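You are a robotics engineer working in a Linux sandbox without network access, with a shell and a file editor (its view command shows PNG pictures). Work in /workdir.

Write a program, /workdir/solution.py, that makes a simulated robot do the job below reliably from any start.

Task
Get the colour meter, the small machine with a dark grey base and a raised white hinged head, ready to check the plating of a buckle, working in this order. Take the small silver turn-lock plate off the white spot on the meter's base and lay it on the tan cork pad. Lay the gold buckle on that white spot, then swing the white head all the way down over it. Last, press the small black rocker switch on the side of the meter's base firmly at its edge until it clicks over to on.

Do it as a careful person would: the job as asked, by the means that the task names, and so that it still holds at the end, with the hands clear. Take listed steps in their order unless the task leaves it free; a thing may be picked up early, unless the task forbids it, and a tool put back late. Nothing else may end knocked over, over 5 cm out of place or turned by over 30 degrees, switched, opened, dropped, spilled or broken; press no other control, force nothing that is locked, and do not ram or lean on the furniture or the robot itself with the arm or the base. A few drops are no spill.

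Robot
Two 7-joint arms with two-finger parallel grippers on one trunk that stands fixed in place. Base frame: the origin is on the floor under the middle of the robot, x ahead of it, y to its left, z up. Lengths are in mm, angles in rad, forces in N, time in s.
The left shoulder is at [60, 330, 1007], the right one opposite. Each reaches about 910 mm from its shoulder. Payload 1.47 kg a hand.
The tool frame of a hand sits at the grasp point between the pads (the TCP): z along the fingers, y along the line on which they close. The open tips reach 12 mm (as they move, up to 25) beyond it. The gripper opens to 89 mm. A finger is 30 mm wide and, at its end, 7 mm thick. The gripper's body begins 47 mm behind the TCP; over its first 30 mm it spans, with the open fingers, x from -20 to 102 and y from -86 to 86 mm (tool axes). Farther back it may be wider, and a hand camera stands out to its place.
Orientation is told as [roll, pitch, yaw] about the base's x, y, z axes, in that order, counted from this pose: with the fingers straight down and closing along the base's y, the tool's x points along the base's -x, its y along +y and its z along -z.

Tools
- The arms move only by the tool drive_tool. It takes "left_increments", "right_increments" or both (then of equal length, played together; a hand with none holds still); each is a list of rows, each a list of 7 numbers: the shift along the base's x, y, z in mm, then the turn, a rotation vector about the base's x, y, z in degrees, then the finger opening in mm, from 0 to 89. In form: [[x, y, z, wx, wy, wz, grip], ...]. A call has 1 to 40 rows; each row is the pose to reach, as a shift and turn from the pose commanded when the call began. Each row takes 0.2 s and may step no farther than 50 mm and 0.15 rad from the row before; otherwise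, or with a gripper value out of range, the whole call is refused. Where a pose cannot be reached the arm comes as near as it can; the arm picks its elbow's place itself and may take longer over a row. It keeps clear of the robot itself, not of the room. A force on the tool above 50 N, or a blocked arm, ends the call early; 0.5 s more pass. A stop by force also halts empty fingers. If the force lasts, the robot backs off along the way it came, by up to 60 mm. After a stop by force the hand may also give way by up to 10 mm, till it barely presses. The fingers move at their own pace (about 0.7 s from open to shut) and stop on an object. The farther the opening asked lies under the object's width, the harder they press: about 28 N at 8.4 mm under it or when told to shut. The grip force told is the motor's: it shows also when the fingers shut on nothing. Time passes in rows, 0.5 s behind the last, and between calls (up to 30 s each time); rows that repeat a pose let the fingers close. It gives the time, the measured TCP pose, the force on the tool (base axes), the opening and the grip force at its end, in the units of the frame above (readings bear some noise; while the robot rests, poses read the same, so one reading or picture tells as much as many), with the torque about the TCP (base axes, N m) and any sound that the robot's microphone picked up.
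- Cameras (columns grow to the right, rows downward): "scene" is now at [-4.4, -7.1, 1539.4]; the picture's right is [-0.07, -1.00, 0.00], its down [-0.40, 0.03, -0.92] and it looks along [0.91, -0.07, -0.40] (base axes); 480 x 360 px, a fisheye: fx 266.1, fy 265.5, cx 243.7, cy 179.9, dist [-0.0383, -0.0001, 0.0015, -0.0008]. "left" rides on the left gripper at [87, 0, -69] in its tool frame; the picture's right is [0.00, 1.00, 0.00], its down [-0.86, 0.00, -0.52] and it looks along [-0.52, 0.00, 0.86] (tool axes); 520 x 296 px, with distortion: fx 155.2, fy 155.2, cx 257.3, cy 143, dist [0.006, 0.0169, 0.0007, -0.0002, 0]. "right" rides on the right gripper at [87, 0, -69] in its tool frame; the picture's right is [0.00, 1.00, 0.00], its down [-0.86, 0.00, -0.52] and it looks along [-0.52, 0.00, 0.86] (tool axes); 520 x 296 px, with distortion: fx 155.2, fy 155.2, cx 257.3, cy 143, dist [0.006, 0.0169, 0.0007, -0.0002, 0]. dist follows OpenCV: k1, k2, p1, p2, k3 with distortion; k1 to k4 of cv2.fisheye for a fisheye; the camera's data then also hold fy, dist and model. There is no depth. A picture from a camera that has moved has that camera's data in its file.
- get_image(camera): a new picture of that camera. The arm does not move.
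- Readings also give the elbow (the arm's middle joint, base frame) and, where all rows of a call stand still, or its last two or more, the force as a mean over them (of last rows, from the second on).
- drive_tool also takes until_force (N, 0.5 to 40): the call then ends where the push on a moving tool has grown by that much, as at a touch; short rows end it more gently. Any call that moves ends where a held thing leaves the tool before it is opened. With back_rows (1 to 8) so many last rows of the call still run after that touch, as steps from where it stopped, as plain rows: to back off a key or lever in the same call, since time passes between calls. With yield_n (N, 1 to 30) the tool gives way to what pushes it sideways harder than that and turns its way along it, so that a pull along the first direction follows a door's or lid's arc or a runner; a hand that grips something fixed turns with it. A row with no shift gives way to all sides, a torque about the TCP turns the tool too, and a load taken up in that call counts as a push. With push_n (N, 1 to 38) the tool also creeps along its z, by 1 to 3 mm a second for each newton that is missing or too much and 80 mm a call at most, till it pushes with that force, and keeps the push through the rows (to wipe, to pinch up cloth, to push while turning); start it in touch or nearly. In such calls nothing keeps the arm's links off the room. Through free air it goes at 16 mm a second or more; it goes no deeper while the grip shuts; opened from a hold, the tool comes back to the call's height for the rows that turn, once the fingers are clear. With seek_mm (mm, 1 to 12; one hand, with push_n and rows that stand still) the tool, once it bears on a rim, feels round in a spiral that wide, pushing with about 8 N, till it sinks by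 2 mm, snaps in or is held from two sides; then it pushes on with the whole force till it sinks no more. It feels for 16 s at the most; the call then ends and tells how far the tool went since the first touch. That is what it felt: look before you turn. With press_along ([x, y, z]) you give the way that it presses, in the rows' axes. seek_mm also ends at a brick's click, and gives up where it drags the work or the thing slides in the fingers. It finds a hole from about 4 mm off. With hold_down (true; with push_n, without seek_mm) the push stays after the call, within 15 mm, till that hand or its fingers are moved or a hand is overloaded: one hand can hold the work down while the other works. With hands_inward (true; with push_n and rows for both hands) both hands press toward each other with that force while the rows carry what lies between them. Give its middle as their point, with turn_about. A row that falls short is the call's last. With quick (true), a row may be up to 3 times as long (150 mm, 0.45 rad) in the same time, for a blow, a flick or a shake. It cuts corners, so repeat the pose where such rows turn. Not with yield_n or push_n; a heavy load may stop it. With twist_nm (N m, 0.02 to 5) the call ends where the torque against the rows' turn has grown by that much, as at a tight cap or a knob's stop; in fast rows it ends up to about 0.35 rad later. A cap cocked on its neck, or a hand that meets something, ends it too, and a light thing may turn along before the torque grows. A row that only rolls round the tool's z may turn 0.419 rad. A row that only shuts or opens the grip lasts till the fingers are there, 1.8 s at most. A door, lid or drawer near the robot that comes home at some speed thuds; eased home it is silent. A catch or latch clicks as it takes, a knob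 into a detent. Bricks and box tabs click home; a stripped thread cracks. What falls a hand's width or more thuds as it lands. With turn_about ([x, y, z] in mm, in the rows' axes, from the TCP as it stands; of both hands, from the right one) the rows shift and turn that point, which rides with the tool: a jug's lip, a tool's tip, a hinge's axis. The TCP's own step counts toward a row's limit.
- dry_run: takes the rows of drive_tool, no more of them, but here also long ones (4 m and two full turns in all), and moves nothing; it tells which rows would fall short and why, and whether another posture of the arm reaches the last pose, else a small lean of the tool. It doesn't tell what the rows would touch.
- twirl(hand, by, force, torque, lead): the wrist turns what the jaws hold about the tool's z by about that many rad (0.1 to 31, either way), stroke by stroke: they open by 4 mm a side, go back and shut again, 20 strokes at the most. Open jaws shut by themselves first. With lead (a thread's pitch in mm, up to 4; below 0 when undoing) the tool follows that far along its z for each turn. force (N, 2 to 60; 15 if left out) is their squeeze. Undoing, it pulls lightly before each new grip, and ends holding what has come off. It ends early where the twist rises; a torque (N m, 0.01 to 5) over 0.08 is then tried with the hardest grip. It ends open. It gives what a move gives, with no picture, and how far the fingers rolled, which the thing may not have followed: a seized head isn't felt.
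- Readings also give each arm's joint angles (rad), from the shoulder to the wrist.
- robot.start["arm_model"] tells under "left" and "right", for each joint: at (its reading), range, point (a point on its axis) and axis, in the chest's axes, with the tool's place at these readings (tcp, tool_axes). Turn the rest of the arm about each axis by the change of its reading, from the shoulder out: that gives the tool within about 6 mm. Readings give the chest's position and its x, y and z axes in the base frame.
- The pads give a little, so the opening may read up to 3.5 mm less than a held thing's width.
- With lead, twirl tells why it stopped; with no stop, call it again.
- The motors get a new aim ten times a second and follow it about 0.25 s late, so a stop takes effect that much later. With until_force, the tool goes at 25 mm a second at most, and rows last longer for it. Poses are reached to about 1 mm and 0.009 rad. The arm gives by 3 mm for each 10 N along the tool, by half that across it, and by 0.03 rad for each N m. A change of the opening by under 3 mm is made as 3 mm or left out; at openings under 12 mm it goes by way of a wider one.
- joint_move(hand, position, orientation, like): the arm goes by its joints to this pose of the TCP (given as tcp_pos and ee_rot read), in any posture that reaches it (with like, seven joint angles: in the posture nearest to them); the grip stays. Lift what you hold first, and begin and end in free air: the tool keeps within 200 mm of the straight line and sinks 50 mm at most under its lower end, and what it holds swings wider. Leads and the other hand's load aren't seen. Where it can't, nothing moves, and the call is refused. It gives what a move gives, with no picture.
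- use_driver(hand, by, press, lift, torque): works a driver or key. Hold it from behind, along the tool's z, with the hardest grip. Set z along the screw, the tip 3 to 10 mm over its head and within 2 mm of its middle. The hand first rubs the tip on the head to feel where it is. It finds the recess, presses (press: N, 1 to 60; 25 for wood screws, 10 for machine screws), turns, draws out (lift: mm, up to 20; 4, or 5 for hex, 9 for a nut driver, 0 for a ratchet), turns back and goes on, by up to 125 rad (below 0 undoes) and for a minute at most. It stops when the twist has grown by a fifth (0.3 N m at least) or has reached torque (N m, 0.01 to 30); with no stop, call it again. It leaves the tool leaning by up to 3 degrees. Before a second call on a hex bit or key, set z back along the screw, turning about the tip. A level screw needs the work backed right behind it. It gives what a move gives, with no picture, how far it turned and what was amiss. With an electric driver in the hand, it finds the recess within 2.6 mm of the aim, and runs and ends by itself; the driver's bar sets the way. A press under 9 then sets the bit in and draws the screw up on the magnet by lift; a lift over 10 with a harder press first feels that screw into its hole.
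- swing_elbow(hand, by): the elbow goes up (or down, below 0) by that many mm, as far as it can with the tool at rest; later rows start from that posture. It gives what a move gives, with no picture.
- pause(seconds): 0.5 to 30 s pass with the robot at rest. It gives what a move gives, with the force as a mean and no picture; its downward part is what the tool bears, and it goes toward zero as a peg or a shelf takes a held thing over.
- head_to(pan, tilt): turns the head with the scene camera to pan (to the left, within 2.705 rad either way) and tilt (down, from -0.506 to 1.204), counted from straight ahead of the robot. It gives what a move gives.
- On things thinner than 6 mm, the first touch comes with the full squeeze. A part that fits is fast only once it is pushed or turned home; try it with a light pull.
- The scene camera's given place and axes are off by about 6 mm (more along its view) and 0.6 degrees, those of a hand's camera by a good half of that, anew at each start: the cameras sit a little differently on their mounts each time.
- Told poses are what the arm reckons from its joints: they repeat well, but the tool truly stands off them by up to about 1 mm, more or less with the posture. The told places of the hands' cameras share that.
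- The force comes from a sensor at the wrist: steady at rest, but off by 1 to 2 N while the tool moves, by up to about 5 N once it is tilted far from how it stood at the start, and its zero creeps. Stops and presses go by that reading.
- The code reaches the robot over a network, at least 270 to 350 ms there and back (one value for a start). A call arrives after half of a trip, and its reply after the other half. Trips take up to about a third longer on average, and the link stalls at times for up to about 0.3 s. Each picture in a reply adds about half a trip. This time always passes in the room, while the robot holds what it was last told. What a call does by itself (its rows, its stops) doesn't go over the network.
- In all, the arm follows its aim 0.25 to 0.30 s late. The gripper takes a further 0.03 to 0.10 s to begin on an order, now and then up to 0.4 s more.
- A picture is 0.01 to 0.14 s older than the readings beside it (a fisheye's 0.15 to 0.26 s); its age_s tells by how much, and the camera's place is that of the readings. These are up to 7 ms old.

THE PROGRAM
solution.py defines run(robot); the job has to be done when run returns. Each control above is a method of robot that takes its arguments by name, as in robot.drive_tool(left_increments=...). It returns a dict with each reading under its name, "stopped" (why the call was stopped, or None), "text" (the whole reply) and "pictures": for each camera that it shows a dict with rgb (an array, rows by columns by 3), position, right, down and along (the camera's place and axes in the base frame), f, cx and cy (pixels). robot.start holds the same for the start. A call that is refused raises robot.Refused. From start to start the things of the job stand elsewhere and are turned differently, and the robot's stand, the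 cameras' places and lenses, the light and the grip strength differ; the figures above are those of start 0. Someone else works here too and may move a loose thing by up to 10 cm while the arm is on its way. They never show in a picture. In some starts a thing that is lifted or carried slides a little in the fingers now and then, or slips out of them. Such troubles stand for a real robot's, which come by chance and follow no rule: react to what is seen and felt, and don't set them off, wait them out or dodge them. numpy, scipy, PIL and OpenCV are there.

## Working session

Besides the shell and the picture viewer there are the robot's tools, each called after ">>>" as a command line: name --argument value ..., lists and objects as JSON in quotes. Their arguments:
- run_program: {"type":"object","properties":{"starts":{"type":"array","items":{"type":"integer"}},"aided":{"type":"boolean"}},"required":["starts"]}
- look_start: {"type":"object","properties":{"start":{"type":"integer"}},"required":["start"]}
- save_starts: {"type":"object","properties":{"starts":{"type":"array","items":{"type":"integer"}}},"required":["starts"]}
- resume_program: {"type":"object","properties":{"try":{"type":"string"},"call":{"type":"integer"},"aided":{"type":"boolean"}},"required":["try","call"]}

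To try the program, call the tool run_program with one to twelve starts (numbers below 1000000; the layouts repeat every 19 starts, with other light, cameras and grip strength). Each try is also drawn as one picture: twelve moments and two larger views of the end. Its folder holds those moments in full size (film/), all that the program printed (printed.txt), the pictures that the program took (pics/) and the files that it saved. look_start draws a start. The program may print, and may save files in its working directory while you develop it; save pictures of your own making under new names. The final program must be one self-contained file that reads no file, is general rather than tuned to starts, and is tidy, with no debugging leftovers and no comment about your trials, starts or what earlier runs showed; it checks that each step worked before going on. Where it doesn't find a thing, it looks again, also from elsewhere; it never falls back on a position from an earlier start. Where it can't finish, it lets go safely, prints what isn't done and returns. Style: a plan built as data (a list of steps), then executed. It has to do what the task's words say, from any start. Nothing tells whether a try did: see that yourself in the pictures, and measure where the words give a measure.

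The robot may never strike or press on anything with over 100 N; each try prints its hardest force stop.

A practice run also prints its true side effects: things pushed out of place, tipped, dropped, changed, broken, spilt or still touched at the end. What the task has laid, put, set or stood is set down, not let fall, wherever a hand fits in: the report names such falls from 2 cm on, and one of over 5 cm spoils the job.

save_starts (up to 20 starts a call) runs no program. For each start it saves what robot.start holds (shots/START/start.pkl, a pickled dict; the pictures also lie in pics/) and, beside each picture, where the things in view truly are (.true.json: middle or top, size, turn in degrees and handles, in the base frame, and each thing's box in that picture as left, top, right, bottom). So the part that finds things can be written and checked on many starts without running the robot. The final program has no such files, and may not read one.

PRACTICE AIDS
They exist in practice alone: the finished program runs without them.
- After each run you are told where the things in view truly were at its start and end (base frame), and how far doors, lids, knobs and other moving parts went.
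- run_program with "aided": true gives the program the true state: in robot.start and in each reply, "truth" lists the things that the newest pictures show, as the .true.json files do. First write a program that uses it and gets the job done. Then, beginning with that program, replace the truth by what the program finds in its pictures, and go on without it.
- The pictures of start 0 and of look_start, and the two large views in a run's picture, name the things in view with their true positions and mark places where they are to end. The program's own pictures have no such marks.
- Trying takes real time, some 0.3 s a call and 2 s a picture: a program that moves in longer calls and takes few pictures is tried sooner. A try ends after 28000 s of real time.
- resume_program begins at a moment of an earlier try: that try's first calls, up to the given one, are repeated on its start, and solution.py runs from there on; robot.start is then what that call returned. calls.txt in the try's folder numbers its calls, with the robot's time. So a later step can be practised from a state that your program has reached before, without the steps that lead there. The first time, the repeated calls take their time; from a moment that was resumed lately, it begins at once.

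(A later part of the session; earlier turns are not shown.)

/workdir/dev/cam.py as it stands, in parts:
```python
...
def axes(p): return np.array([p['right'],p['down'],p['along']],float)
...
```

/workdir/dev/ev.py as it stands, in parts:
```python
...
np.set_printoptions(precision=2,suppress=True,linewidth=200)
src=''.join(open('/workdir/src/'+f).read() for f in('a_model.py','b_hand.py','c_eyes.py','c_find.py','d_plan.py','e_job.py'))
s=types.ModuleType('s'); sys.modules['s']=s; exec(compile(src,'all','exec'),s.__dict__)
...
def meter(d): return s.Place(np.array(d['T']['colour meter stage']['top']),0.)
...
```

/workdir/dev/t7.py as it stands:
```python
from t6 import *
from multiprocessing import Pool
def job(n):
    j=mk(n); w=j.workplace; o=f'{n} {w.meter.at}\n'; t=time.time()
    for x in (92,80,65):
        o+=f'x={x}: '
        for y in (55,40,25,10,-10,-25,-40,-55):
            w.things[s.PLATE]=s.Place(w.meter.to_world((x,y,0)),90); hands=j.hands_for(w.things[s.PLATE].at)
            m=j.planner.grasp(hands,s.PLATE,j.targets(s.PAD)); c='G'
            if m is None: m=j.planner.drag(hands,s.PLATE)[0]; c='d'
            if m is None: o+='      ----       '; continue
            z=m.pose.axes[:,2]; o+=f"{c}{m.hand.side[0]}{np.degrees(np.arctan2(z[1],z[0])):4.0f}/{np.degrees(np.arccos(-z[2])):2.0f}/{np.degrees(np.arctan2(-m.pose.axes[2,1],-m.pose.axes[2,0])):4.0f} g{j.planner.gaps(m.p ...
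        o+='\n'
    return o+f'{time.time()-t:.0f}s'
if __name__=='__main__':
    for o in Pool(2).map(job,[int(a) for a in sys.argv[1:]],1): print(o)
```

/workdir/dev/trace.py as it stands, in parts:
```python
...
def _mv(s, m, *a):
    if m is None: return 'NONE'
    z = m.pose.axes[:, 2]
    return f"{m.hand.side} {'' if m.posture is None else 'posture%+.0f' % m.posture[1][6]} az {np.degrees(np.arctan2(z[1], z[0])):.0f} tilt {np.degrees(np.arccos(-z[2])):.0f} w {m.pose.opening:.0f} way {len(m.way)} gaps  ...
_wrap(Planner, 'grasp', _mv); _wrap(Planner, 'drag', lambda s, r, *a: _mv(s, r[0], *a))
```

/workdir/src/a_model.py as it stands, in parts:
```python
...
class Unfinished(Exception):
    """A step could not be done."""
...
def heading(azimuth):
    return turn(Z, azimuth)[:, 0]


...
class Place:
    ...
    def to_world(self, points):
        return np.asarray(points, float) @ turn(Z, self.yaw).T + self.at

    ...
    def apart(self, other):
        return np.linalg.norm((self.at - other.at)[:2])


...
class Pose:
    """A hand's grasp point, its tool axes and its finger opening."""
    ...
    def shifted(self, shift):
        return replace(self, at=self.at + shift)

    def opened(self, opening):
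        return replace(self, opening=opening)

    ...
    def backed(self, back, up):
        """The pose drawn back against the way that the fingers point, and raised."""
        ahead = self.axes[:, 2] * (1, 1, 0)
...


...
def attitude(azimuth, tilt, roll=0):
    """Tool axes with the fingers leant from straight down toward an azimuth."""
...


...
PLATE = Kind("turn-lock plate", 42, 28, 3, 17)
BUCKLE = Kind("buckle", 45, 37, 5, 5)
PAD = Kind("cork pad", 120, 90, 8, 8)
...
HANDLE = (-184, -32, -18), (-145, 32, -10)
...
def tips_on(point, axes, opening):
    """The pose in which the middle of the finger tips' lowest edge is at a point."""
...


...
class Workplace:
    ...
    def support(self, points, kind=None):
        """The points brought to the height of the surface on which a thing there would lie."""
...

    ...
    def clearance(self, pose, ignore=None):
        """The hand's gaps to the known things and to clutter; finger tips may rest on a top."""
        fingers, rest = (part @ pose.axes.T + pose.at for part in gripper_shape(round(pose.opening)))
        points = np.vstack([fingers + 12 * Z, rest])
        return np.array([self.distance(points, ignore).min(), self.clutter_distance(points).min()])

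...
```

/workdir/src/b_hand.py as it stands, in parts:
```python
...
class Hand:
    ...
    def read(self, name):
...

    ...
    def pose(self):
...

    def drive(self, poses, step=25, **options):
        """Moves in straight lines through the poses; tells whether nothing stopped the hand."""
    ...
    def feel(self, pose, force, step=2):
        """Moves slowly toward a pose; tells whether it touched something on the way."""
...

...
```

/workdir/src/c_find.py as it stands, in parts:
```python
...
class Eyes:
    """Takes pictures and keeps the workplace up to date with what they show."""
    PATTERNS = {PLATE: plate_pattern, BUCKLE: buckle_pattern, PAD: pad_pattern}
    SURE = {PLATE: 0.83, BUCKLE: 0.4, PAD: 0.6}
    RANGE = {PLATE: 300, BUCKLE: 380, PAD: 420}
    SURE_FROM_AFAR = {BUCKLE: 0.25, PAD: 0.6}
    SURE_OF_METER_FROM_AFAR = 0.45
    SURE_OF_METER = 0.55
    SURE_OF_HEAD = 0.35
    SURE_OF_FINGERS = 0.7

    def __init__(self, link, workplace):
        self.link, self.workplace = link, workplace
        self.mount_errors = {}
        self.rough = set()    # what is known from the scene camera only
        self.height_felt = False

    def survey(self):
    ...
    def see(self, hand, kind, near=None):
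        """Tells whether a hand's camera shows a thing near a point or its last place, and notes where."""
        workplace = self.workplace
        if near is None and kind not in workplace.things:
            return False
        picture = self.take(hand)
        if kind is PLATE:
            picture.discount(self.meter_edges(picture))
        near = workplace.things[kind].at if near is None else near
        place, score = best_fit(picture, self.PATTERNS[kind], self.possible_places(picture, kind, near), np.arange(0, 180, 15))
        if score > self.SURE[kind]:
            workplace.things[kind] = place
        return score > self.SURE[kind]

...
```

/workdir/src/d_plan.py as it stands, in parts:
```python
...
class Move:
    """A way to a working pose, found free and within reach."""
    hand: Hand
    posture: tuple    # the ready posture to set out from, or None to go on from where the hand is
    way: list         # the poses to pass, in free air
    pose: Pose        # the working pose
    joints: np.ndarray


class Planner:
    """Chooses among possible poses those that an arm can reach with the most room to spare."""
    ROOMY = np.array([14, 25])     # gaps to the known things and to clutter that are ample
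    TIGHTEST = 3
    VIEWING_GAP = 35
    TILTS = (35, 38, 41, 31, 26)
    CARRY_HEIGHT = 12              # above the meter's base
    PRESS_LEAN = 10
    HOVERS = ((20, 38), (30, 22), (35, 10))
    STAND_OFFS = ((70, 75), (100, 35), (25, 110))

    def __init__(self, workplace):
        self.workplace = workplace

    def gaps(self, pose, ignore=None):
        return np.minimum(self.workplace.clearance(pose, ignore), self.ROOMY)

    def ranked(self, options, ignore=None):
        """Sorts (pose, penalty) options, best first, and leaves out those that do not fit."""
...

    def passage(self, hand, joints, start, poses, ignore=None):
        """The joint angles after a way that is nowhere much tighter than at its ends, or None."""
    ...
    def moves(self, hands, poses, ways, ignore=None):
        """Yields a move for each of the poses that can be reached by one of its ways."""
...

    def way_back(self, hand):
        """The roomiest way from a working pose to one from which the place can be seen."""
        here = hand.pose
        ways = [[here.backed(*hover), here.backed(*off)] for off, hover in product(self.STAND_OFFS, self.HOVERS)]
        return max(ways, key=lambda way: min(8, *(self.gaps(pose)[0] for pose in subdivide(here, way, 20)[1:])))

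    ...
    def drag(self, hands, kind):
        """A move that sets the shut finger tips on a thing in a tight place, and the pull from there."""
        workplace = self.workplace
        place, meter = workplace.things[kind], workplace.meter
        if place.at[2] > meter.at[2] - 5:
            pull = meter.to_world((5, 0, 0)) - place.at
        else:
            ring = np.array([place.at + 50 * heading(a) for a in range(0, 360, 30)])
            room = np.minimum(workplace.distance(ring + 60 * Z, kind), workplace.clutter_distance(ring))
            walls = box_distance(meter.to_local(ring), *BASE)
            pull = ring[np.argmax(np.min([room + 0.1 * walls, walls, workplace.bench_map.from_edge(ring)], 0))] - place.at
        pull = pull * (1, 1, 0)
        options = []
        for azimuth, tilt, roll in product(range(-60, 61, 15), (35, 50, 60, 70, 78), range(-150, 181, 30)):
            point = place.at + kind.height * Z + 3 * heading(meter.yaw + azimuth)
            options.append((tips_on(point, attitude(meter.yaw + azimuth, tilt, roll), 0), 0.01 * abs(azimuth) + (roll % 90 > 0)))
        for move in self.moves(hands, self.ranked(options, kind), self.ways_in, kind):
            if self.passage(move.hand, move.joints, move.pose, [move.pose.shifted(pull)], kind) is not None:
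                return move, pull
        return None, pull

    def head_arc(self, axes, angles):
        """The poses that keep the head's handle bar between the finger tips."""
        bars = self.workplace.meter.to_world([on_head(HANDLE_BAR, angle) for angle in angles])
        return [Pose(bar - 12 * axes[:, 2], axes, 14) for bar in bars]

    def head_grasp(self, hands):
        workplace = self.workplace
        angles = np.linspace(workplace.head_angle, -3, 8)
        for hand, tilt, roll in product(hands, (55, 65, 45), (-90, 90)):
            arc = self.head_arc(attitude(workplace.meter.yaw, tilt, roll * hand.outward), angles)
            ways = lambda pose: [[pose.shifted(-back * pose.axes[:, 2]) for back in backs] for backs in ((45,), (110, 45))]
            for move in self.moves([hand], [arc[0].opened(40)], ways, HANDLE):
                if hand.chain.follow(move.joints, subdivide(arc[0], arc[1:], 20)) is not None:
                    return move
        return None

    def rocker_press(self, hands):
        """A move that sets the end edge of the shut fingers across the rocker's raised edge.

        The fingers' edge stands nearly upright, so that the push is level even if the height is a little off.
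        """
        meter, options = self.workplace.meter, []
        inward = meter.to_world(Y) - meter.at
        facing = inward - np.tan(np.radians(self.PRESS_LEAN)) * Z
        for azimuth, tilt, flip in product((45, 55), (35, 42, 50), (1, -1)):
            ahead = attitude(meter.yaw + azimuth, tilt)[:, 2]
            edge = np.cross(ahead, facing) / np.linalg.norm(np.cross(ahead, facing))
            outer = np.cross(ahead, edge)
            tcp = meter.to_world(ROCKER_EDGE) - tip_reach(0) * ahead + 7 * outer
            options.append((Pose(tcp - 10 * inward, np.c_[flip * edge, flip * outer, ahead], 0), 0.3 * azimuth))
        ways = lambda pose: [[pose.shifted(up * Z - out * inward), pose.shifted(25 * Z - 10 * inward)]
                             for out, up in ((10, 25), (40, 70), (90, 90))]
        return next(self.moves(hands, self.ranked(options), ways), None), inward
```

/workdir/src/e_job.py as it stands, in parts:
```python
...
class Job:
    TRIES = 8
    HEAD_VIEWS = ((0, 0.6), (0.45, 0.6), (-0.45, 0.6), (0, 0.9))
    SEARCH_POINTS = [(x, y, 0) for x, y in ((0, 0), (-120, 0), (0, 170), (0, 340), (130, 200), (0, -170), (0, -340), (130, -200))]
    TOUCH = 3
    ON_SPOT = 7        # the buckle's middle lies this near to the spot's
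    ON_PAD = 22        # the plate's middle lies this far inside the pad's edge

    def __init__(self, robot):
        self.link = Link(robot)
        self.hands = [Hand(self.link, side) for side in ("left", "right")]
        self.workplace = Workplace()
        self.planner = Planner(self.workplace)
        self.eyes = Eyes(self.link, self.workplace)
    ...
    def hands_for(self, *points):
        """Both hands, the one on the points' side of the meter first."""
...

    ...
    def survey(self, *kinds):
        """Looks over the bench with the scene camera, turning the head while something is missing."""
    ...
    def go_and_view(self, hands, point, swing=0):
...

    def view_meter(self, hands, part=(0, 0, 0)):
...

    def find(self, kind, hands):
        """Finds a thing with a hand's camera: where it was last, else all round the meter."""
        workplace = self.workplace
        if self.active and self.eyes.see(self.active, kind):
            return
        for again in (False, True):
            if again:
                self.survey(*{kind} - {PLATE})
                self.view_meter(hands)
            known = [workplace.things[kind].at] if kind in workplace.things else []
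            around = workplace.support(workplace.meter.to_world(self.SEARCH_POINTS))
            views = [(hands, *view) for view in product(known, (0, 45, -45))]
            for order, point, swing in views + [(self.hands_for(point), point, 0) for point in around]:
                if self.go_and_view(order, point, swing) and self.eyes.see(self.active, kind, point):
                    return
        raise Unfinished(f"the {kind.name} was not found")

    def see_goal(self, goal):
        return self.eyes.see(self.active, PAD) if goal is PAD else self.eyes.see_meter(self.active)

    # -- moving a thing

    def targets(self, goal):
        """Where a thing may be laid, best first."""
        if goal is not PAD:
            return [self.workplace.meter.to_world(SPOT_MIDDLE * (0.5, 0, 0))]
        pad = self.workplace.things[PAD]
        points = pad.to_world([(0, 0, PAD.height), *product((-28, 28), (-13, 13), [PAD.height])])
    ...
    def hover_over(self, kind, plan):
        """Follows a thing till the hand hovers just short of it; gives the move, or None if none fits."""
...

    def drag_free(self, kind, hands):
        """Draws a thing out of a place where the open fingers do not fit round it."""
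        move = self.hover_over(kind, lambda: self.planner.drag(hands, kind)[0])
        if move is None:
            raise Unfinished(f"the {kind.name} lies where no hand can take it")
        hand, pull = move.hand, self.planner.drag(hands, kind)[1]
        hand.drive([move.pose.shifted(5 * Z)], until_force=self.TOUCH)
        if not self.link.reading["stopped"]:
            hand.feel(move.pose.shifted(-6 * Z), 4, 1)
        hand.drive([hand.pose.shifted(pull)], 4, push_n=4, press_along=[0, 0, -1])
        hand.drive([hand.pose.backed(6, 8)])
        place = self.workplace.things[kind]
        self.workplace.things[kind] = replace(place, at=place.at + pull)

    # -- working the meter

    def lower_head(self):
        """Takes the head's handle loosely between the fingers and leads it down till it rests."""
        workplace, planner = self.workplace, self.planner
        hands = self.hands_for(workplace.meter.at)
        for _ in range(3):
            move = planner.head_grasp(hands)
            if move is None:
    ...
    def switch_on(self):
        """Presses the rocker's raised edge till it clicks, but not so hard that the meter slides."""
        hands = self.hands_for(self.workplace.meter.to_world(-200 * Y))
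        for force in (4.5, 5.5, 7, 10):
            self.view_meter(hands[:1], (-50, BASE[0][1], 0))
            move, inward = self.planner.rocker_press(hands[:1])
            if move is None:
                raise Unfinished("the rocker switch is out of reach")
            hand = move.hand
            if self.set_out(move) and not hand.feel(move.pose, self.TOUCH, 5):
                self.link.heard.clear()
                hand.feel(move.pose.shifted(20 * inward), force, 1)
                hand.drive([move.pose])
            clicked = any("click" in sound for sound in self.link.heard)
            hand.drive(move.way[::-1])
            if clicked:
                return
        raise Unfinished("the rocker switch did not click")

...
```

```bash
cd /workdir/src; python - <<'EOF'
p='a_model.py'; t=open(p).read()
t=t.replace("        points = np.vstack([fingers + 12 * Z, rest])\n","        fingers[:, 2] = np.maximum(fingers[:, 2], fingers[:, 2].min() + 12)\n        points = np.vstack([fingers, rest])\n")
open(p,'w').write(t)
p='d_plan.py'; t=open(p).read()
old=t[t.index("        for azimuth, tilt, roll in product(range(-60, 61, 15), (35, 50"):t.index("    def head_arc")]
new='''        flats = place.to_world(list(product((-15, 15), (-8, 8), [kind.thickness])) if kind is PLATE else [kind.thickness * Z])
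        for azimuth, tilt, roll in product(range(-60, 61, 15), (35, 50, 60, 68, 75), range(-165, 181, 15)):
            nearest = min(flats, key=lambda point: point @ heading(meter.yaw + azimuth))
            options.append((tips_on(nearest, attitude(meter.yaw + azimuth, tilt, roll), 0), 0.01 * abs(roll) + 0.02 * abs(azimuth)))
        ways = lambda pose: self.ways_along(pose.shifted(6 * Z), 70)
        for move in self.moves(hands, self.ranked(options, kind), ways, kind):
            if self.passage(move.hand, move.joints, move.pose, [move.pose.shifted(pull)], kind) is not None:
                return replace(move, stroke=pull)
        return None

'''
t=t.replace(old,new)
t=t.replace('''    joints: np.ndarray

''','''    joints: np.ndarray
    stroke: np.ndarray = None    # the push or pull to make from there

''',1)
t=t.replace('"""A move that sets the shut finger tips on a thing in a tight place, and the pull from there."""','"""A move that sets the shut finger tips on a thing in a tight place, to pull it from there."""')
t=t.replace('''    def way_back(self''','''    def ways_along(self, pose, short):
        """Ways that come in along the fingers and end short of a pose."""
        end, farther = (pose.shifted(-back * pose.axes[:, 2]) for back in (short, short + 65))
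        return [[end], [farther, end], [farther.backed(30, 50), end]]

    def way_back(self''')
t=t.replace('''            ways = lambda pose: [[pose.shifted(-back * pose.axes[:, 2]) for back in backs] for backs in ((45,), (110, 45))]
            for move in self.moves([hand], [arc[0].opened(40)], ways, HANDLE):''','''            for move in self.moves([hand], [arc[0].opened(40)], lambda pose: self.ways_along(pose, 45), HANDLE):''')
t=t.replace('''        facing = inward - np.tan(np.radians(self.PRESS_LEAN)) * Z
''','''        facing, stroke = inward - 0.18 * Z, 20 * inward + 5 * Z
''').replace("    PRESS_LEAN = 10\n","").replace("Pose(tcp - 10 * inward, np.c_","Pose(tcp - stroke / 2, np.c_")
t=t.replace("        return next(self.moves(hands, self.ranked(options), ways), None), inward\n","        return next((replace(move, stroke=stroke) for move in self.moves(hands, self.ranked(options), ways)), None)\n")
open(p,'w').write(t)

p='e_job.py'; t=open(p).read()
old=t[t.index("    def drag_free"):t.index("    # -- working the meter")]
new='''    def drag_free(self, kind, hands):
        """Draws a thing out of a place where the open fingers do not fit round it."""
        move = self.hover_over(kind, lambda: self.planner.drag(hands, kind))
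        if move is None:
            raise Unfinished(f"the {kind.name} lies where no hand can take it")
        hand, place = move.hand, self.workplace.things[kind]
        if not hand.feel(move.pose.shifted(6 * Z), self.TOUCH, 5):
            hand.feel(move.pose.shifted(-7 * Z), self.TOUCH, 1)
        hand.drive([hand.pose.shifted(move.stroke)], 4, push_n=4, press_along=[0, 0, -1])
        hand.drive([hand.pose.backed(6, 8)])
        self.workplace.things[kind] = replace(place, at=place.at + move.stroke)

'''
t=t.replace(old,new)
t=t.replace("move, inward = self.planner.rocker_press","move = self.planner.rocker_press").replace("move.pose.shifted(20 * inward)","move.pose.shifted(move.stroke)").replace("(4.5, 5.5, 7, 10)","(5, 7, 10)")
old=t[t.index("    def find(self"):t.index("    def see_goal")]
new='''    def find(self, kind, hands):
        """Finds a thing with a hand's camera, if need be after a new look over the whole bench."""
        if self.active and self.eyes.see(self.active, kind) or self.look_round(kind, hands):
            return
        self.survey(*{kind} - {PLATE})
        self.view_meter(hands)
        if not self.look_round(kind, hands):
            raise Unfinished(f"the {kind.name} was not found")

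    def look_round(self, kind, hands):
        """Looks for a thing where it was last, wherever something like it shows, and all round the meter."""
        workplace, hunches = self.workplace, []
        known = [workplace.things[kind].at] if kind in workplace.things else []
        around = workplace.support(workplace.meter.to_world(self.SEARCH_POINTS))
        views = [(hands, *view) for view in product(known, self.SWINGS)]
        views += [(self.hands_for(point), point, 0) for point in around]
        while views:
            hunch = self.eyes.hunches.pop(kind, None)
            if hunch and len(hunches) < 3 and all(hunch.apart(old) > 30 for old in hunches):
                hunches.append(hunch)
                views[:0] = [(hands, hunch.at, swing) for swing in self.SWINGS]
            order, point, swing = views.pop(0)
            if self.go_and_view(order, point, swing) and self.eyes.see(self.active, kind, point):
                return True
        return False

'''
t=t.replace(old,new).replace("    TOUCH = 3\n","    SWINGS = (0, 45, -45)\n    TOUCH = 3\n")
t=t.replace("((0, 0), (-120, 0), (0, 170)","((0, 0), (70, 0), (-120, 0), (0, 170)")
open(p,'w').write(t)

p='c_find.py'; t=open(p).read()
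t=t.replace('''        if score > self.SURE[kind]:
            workplace.things[kind] = place
''','''        self.hunches.pop(kind, None)
        if score > self.SURE[kind]:
            workplace.things[kind] = place
        elif score > self.LIKELY[kind]:
            self.hunches[kind] = place
''').replace("    RANGE = {","    LIKELY = {PLATE: 0.72, BUCKLE: 0.25, PAD: 0.4}\n    RANGE = {")
t=t.replace("        self.height_felt = False\n","        self.hunches = {}     # where the last picture showed something like a thing, but not surely\n        self.height_felt = False\n")
open(p,'w').write(t)
EOF
cd ../dev; sed -i 's/m=j.planner.drag(hands,s.PLATE)\[0\]/m=j.planner.drag(hands,s.PLATE)/' t7.py; sed -i "s/_wrap(Planner, 'drag', lambda s, r, \*a: _mv(s, r\[0\], \*a))/_wrap(Planner, 'drag', _mv)/; s/ w {m.pose.opening:.0f} way/ roll {np.degrees(np.arctan2(-m.pose.axes[2,1],-m.pose.axes[2,0])):.0f} w {m.pose.opening:.0f} way/" trace.py; time python t7.py 1 17 7 8
```

```text
1 [ 585.  -50. 1025.]
x=92: Gl -76/41/  -0 g 7 dl -60/50/ -30 g14 dl -60/60/ -60 g13 dl -60/75/-165 g13 dr  60/75/ 165 g13 dr  60/60/  60 g12 dr  60/50/  30 g14 Gr  76/41/  -0 g 7 
x=80: Gl -76/41/  -0 g 7 dl -15/50/ -15 g14 dl -60/60/ -45 g14 dl -45/68/-165 g14 dr  45/68/ 165 g14 dr  45/60/ -75 g14 dr  30/50/  -0 g14 Gr  76/41/  -0 g 7 
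x=65: Gl -90/41/  -0 g12 Gl -90/35/  -0 g 6 dl -45/50/  -0 g14 dl -45/50/  -0 g14 dr  45/50/  -0 g14 dr  30/50/  -0 g14 Gr  90/41/  -0 g 6 Gr  90/41/  -0 g12 
68s
17 [ 685.    0. 1025.]
x=92: dl -30/50/  -0 g14 dl -60/50/ -30 g14 dl -60/60/ -60 g13 dl -60/75/-165 g13 dr  60/75/ 165 g13 dr  60/60/  60 g12 dr  60/50/  30 g14 Gr  76/41/  -0 g 7 
x=80: dl -30/50/  -0 g14 dl -15/50/ -15 g14 dl -60/60/ -45 g14 dl -45/68/-165 g14 dr  45/68/ 165 g14 dr  60/60/  45 g14 dr  15/50/  15 g14 Gr  76/41/  -0 g 7 
x=65: dl -15/50/  -0 g14 dl -15/50/ -15 g14 dl -30/50/  -0 g14 dl -45/50/  -0 g14 dr  45/50/  -0 g14 dr  30/50/  -0 g14 Gr  83/41/  -0 g 5 Gr  83/41/  -0 g 9 
46s
7 [ 735.  100. 1025.]
x=92: dl -30/50/  -0 g14 dl -60/50/ -30 g14 dl -60/60/ -60 g13 dl -60/75/-165 g13 dr  60/75/ 165 g13 dr  60/60/  60 g12 dr  30/60/ -75 g14 dr  15/50/  15 g14 
x=80: dl -30/50/  -0 g14 dl -30/50/  -0 g14 dl -60/60/ -45 g14 dl -45/68/-165 g14 dr  45/68/ 165 g14 dr  45/60/ -75 g14 dr  15/50/  15 g14 Gr  14/41/  -0 g 4 
x=65: dl -30/35/  -0 g14 dl -30/50/  -0 g14 dl -30/50/  -0 g14 dl -45/50/  -0 g14 dr  45/50/  -0 g14 dr  30/50/  30 g14 dr  15/50/  15 g14 Gr  14/41/  -0 g 6 
34s
8 [ 685.  100. 1025.]
x=92: Gl -76/41/  -0 g 7 dl -60/50/ -30 g14 dl -60/60/ -60 g13 dl -60/75/-165 g13 dr  60/75/ 165 g13 dr  60/60/  60 g12 dr  30/60/ -75 g14 dr  15/50/  30 g14 
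x=80: Gl -76/41/  -0 g 7 dl -30/50/  -0 g14 dl -60/60/ -45 g14 dl -45/68/-165 g14 dr  45/68/ 165 g14 dr  60/60/  45 g14 dr  15/50/  15 g14 Gr  14/41/  -0 g 4 
x=65: Gl -83/41/  -0 g 9 Gl -83/35/  -0 g 4 dl -30/50/  -0 g14 dl -45/50/  -0 g14 dr  60/50/ -30 g14 dr  30/50/  45 g14 Gr  76/41/  -0 g 7 Gr  76/41/  -0 g12 
33s
real	1m41.374s
user	2m59.524s
sys	0m0.150s
```

```bash
cd /workdir && cat dev/build.sh && cat src/a_model.py && cat src/b_hand.py
```

```text
#!/bin/bash
cd /workdir/src
case $1 in
 aided) cat a_model.py b_hand.py c_eyes.py d_plan.py e_job.py ../dev/aided.py ../dev/trace.py > ../solution.py;;
 trace) cat a_model.py b_hand.py c_eyes.py c_find.py d_plan.py e_job.py ../dev/trace.py ../dev/trace2.py > ../solution.py;;
 final) cat a_model.py b_hand.py c_eyes.py c_find.py d_plan.py e_job.py > ../solution.py;;
esac
"""Gets the colour meter ready to check the plating of a buckle.

Lengths are in mm, forces in N and angles in degrees, except for joint angles (rad).
"""
from dataclasses import dataclass, replace
from functools import lru_cache
from itertools import islice, product

import cv2
import numpy as np
from scipy.optimize import minimize
from scipy.spatial.transform import Rotation

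X, Y, Z = np.eye(3)


class Unfinished(Exception):
    """A step could not be done."""


# ---------------------------------------------------------------- geometry

def turn(axis, degrees):
    """The matrix of a turn about a unit axis."""
    x, y, z = axis
    cross = np.array([[0, -z, y], [z, 0, -x], [-y, x, 0]])
    angle = np.radians(degrees)
    return np.eye(3) + np.sin(angle) * cross + (1 - np.cos(angle)) * cross @ cross


def heading(azimuth):
    return turn(Z, azimuth)[:, 0]


def wrap(angle, period=360):
    return (angle + period / 2) % period - period / 2


def box_distance(points, low, high):
    """The signed distance of points from a box."""
    beyond = np.maximum(np.subtract(low, points), points - np.asarray(high))
    return np.linalg.norm(np.maximum(beyond, 0), axis=-1) + np.minimum(beyond.max(-1), 0)


@dataclass(frozen=True)
class Place:
    """Where a thing lies: the middle of its underside, and how it is turned."""
    at: np.ndarray
    yaw: float = 0.0

    def to_world(self, points):
        return np.asarray(points, float) @ turn(Z, self.yaw).T + self.at

    def to_local(self, points):
        return (points - self.at) @ turn(Z, self.yaw)

    def apart(self, other):
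        return np.linalg.norm((self.at - other.at)[:2])


@dataclass(frozen=True)
class Pose:
    """A hand's grasp point, its tool axes and its finger opening."""
    at: np.ndarray
    axes: np.ndarray
    opening: float

    def shifted(self, shift):
        return replace(self, at=self.at + shift)

    def opened(self, opening):
        return replace(self, opening=opening)

    def turn_from(self, other):
        """The rotation vector (degrees) that takes the other pose's axes to these."""
        return Rotation.from_matrix(self.axes @ other.axes.T).as_rotvec(degrees=True)

    def backed(self, back, up):
        """The pose drawn back against the way that the fingers point, and raised."""
        ahead = self.axes[:, 2] * (1, 1, 0)
        return self.shifted(up * Z - back * ahead / np.linalg.norm(ahead))


FINGERS_DOWN = np.diag([-1.0, 1.0, -1.0])


def attitude(azimuth, tilt, roll=0):
    """Tool axes with the fingers leant from straight down toward an azimuth."""
    return turn(Z, azimuth) @ turn(Y, -tilt) @ FINGERS_DOWN @ turn(Z, roll)


def subdivide(start, poses, step, turn_step=6):
    """Evenly spaced poses on the straight lines from start through the poses."""
    path = []
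    for end in poses:
        shift, spin = end.at - start.at, end.turn_from(start)
        count = int(max(np.linalg.norm(shift) / step, np.linalg.norm(spin) / turn_step)) + 1
        for part in np.arange(1, count + 1) / count:
            axes = Rotation.from_rotvec(spin * part, degrees=True).as_matrix() @ start.axes
            path.append(Pose(start.at + shift * part, axes, end.opening))
        start = end
    return path


# ---------------------------------------------------------------- the things of the job

@dataclass(frozen=True)
class Kind:
    name: str
    length: float
    width: float
    thickness: float
    height: float

    def box(self):
        return (-self.length / 2, -self.width / 2, 0), (self.length / 2, self.width / 2, self.height)


PLATE = Kind("turn-lock plate", 42, 28, 3, 17)
BUCKLE = Kind("buckle", 45, 37, 5, 5)
PAD = Kind("cork pad", 120, 90, 8, 8)
METER, SPOT = "colour meter", "white spot"
KNOB = (-10.5, -2.3, 8.5), (10.5, 2.3, 16.5)

# The meter's frame has its origin on top of the base, under the lowered head's nose; x is toward the hinge.
BASE = (-65, -70, -25), (145, 70, 0)
PILLAR = (107, -38, 0), (145, 38, 50)
LABEL = [(-65.5, y, z) for y, z in ((25, -2), (-25, -2), (-25, -23), (25, -23), (25, -2))]
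ROCKER = (33, -80, -22), (57, -70, -4)
ROCKER_EDGE = np.array([45, -78, -4.0])
BASE_HEIGHT = 25
BASE_ROUNDING = 6
SPOT_MIDDLE = np.array([-5, 0, 0.5])
SPOT_RADIUS = 21
HINGE = np.array([105, 0, 55.0])
HEAD_RAISED = 64.5
# The head's frame has its origin on the hinge and lies like the meter's when the head is down.
HEAD = (-148, -37, -26), (-10, 37, 25)
NOSE = (-118, -13, -51), (-92, 13, -26)
HANDLE = (-184, -32, -18), (-145, 32, -10)
HANDLE_BAR = np.array([-179.5, 0, -14.0])

USUAL_BENCH_HEIGHT = 1000
CLUTTER_HEIGHT = 200


def on_head(points, angle):
    """Points of the head in the meter's frame, with the head raised by an angle."""
    return np.asarray(points, float) @ turn(Y, angle).T + HINGE


# ---------------------------------------------------------------- the gripper's shape

CAMERA = np.array([87, 0, -69.0])


def shell(low, high, step):
    """Points on the faces of a box."""
    ticks = [np.linspace(a, b, int(np.ceil((b - a) / step)) + 1) for a, b in zip(low, high)]
    points = np.array(list(product(*ticks)))
    return points[(np.isclose(points, low) | np.isclose(points, high)).any(1)]


def link_angle(opening):
    return np.arccos((opening / 2 - 8.9) / 55)


def tip_reach(opening):
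    """How far the finger tips stand beyond the grasp point."""
    return 55 * np.sin(link_angle(opening)) - 30


def tip_corners(opening):
    outer = opening / 2 + 7
    return np.array(list(product((-15, 15), (-outer, outer), [tip_reach(opening)])))


@lru_cache(None)
def gripper_shape(opening):
    """Points on the fingers, and on the rest of the hand, in the tool's frame."""
    tip, inner = tip_reach(opening), opening / 2
    swing = link_angle(opening) - np.radians(26.8)
    knuckle = np.array([0, 35 + 55.5 * np.cos(swing), 55.5 * np.sin(swing) - 91])
    finger = np.vstack([shell((-15, inner, tip - 14), (15, inner + 7, tip), 8),
                        shell((-15, inner, tip - 50), (15, inner + 13, tip - 14), 13)])
    links = np.vstack([np.linspace(end, knuckle, 6) + side * X
                       for end in ((0, inner + 13, tip - 42), (0, 45, -90)) for side in (-9, 9)])
    across, along, back = shell((-1, -1, 0), (1, 1, 1), 0.15).T
    body = np.c_[across * (25 + 11 * back), along * (53 - 11 * back), -47 - 103 * back]
    wrist = [40 * heading(a) - b * Z for a in range(0, 360, 20) for b in range(150, 291, 20)]
    connector = shell((-56, -20, -112), (-30, 20, -85), 10)
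    camera = shell((-12.5, -12.5, -25), (12.5, 12.5, 0), 13) @ turn(Y, -31.3).T + CAMERA
    stalk = np.linspace((36, 0, -125), (88, 0, -92), 6)
    mirror = (1, -1, 1)
    return (np.vstack([finger, finger * mirror]),
            np.vstack([links, links * mirror, body, wrist, connector, camera, stalk]))


def tips_on(point, axes, opening):
    """The pose in which the middle of the finger tips' lowest edge is at a point."""
    corners = tip_corners(opening) @ axes.T
    lowest = corners[corners[:, 2] < corners[:, 2].min() + 0.5].mean(0)
    return Pose(point - lowest, axes, opening)


# ---------------------------------------------------------------- what is known of the bench

class Workplace:
    """The last known places of the things, and the room that they leave the hands."""

    def __init__(self):
        self.meter = None
        self.head_angle = HEAD_RAISED
        self.things = {}
        self.bench_map = None

    @property
    def bench_height(self):
        return self.meter.at[2] - BASE_HEIGHT

    def support(self, points, kind=None):
        """The points brought to the height of the surface on which a thing there would lie."""
        on_base = box_distance(self.meter.to_local(points)[..., :2], BASE[0][:2], BASE[1][:2]) < 0
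        on_pad = (self.margin_on_pad(points) > 0) & (kind is not PAD)
        heights = self.bench_height + np.maximum(on_base * BASE_HEIGHT, on_pad * PAD.height)
        return points * (1, 1, 0) + heights[..., None] * Z

    def margin_on_pad(self, points):
        if PAD not in self.things:
            return np.full(points.shape[:-1], -np.inf)
        low, high = PAD.box()
        return -box_distance(self.things[PAD].to_local(points)[..., :2], low[:2], high[:2])

    def from_meter(self, points, ignore=None):
        local = self.meter.to_local(points)
        in_head = (local - HINGE) @ turn(Y, self.head_angle)
        return np.min([box_distance(local, *box) for box in (BASE, PILLAR, ROCKER)]
                      + [box_distance(in_head, *box) for box in (HEAD, NOSE, HANDLE) if box is not ignore], axis=0)

    def distance(self, points, ignore=None):
        """The distance of points from the bench top, the meter and the loose things."""
        return np.min([points[:, 2] - self.bench_height, self.from_meter(points, ignore)]
                      + [box_distance(place.to_local(points), *kind.box())
                         for kind, place in self.things.items() if kind is not ignore], axis=0)

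    def clutter_distance(self, points):
        """The distance of points from whatever else stands on the bench."""
        above = points[:, 2] - self.bench_height - CLUTTER_HEIGHT
        return np.maximum(self.bench_map.from_clutter(points), above)

    def clearance(self, pose, ignore=None):
        """The hand's gaps to the known things and to clutter; finger tips may rest on a top."""
        fingers, rest = (part @ pose.axes.T + pose.at for part in gripper_shape(round(pose.opening)))
        fingers[:, 2] = np.maximum(fingers[:, 2], fingers[:, 2].min() + 12)
        points = np.vstack([fingers, rest])
        return np.array([self.distance(points, ignore).min(), self.clutter_distance(points).min()])

    def in_sight(self, eye, point):
        line = np.linspace(point + 20 * Z, eye, 20)
        return self.distance(line).min() > 2


# ---------------------------------------------------------------- the arms

class Chain:
    """An arm's kinematics, to tell beforehand whether it can follow a path."""
    JOINT_MARGIN = 0.1
    STRAIGHTEST_ELBOW = 0.35

    def __init__(self, start, side):
        model = start["arm_model"][side]
        self.zero = np.array(model["at"])
        self.low, self.high = np.array(model["range"]).T
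        self.low[3] = self.STRAIGHTEST_ELBOW
        chest, origin = np.array(start["chest axes"]), np.array(start["chest position"])
        self.points = np.array(model["point"]) @ chest + origin
        self.axes = np.array(model["axis"]) @ chest
        self.tcp = np.array(model["tcp"]) @ chest + origin
        self.tool = (np.array(model["tool_axes"]) @ chest).T

    def forward(self, joints):
        """The tool's place and axes, and each joint's point and axis."""
        spin, shift, points, axes = np.eye(3), np.zeros(3), [], []
        for point, axis, angle in zip(self.points, self.axes, np.degrees(joints - self.zero)):
            points.append(spin @ point + shift)
            axes.append(spin @ axis)
            spin = spin @ turn(axis, angle)
            shift = points[-1] - spin @ point
        return spin @ self.tcp + shift, spin @ self.tool, np.array(points), np.array(axes)

    def follow(self, joints, path):
        """The joint angles after a path of short steps, or None if the arm cannot follow it."""
        for pose in path:
            for _ in range(8):
                tcp, tool, points, axes = self.forward(joints)
                miss = np.r_[(pose.at - tcp) / 300, np.cross(tool.T, pose.axes.T).sum(0) / 2]
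                if np.linalg.norm(miss) < 0.004:
                    break
                jacobian = np.vstack([np.cross(axes, tcp - points).T / 300, axes.T])
                joints = joints + jacobian.T @ np.linalg.solve(jacobian @ jacobian.T + 1e-3 * np.eye(6), miss)
            else:
                return None
            if np.minimum(joints - self.low, self.high - joints).min() < self.JOINT_MARGIN:
                return None
        return joints


@dataclass(frozen=True)
class Hold:
    """What a hand holds, at which opening, and where that is in the tool's frame."""
    kind: Kind
    width: float
    offset: np.ndarray


class Hand:
    """One arm with its gripper and camera."""
    # Ready postures in front of the bench: the outward azimuth of the fingers, and joint angles
    # like the wanted ones. The last joint cannot pass through a half turn, hence one on each side.
    POSTURES = [(25, (0.0, -0.6, 0.0, 2.1, -0.1, 1.1, -2.7)),
                (-25, (0.0, -0.6, 0.0, 2.1, 0.1, 1.1, 2.7))]
    PARKED_JOINTS = (-0.2, -0.75, -0.2, 2.07, -0.25, 1.67, -2.5)
    MAX_ROWS = 40

    def __init__(self, link, side):
        self.link, self.side = link, side
        self.outward = 1 if side == "left" else -1
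        self.chain = Chain(link.reading, side)
        self.opening = float(self.read("width"))
        self.holding = None
        self.parked = False
        self.postures = [self.ready_posture(*posture) for posture in self.POSTURES]

    def ready_posture(self, azimuth, like):
        pose = Pose(np.array([380, self.outward * 330, 1180.0]), attitude(self.outward * azimuth, 30), 60)
        seed = Pose(*self.chain.forward(np.array(like))[:2], 60)
        return pose, self.chain.follow(np.array(like), subdivide(seed, [pose], 30))

    def read(self, name):
        return np.array(self.link.reading[f"{self.side}_{name}"])

    @property
    def pose(self):
        axes = Rotation.from_euler("xyz", self.read("ee_rot")).as_matrix() @ FINGERS_DOWN
        return Pose(self.read("tcp_pos"), axes, self.opening)

    def drive(self, poses, step=25, **options):
        """Moves in straight lines through the poses; tells whether nothing stopped the hand."""
        path = subdivide(self.pose, poses, step)
        self.parked = False
        for first in range(0, len(path), self.MAX_ROWS):
            here, part = self.pose, path[first:first + self.MAX_ROWS]
            rows = [[*map(float, (*(p.at - here.at), *p.turn_from(here), p.opening))] for p in part]
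            self.opening = part[-1].opening
            if self.link.call("drive_tool", **{f"{self.side}_increments": rows}, **options)["stopped"]:
                return False
        return np.linalg.norm(self.pose.at - path[-1].at) < 8

    def feel(self, pose, force, step=2):
        """Moves slowly toward a pose; tells whether it touched something on the way."""
        self.drive([pose], step, until_force=force)
        return bool(self.link.reading["stopped"])

    def grip(self, opening):
        """Opens or shuts the fingers; gives the opening that they come to."""
        pose = self.pose.opened(opening)
        self.drive([pose, pose])
        return float(self.read("width"))

    def take_posture(self, pose, joints):
        """Goes by the joints, through free air."""
        orientation = Rotation.from_matrix(pose.axes @ FINGERS_DOWN).as_euler("xyz")
        self.parked = False
        self.link.call("joint_move", hand=self.side, position=pose.at.tolist(),
                       orientation=orientation.tolist(), like=[float(j) for j in joints])

    def park(self):
        """Takes the hand out of the scene camera's view of the bench."""
        if not self.parked:
            pose = Pose(np.array([280, self.outward * 500, 1180.0]), attitude(self.outward * 60, 10), 60)
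            self.take_posture(pose, self.PARKED_JOINTS)
            self.parked = True


class Link:
    """The line to the robot: keeps its newest readings and what it has heard."""

    def __init__(self, robot):
        self.robot, self.reading, self.heard = robot, robot.start, []

    def call(self, name, **arguments):
        reply = getattr(self.robot, name)(**arguments)
        self.reading = {**self.reading, **reply}
        if reply.get("heard"):
            self.heard.append(str(reply["heard"]))
        return reply

    def picture(self, camera):
        return self.call("get_image", camera=camera)["pictures"][camera]
```

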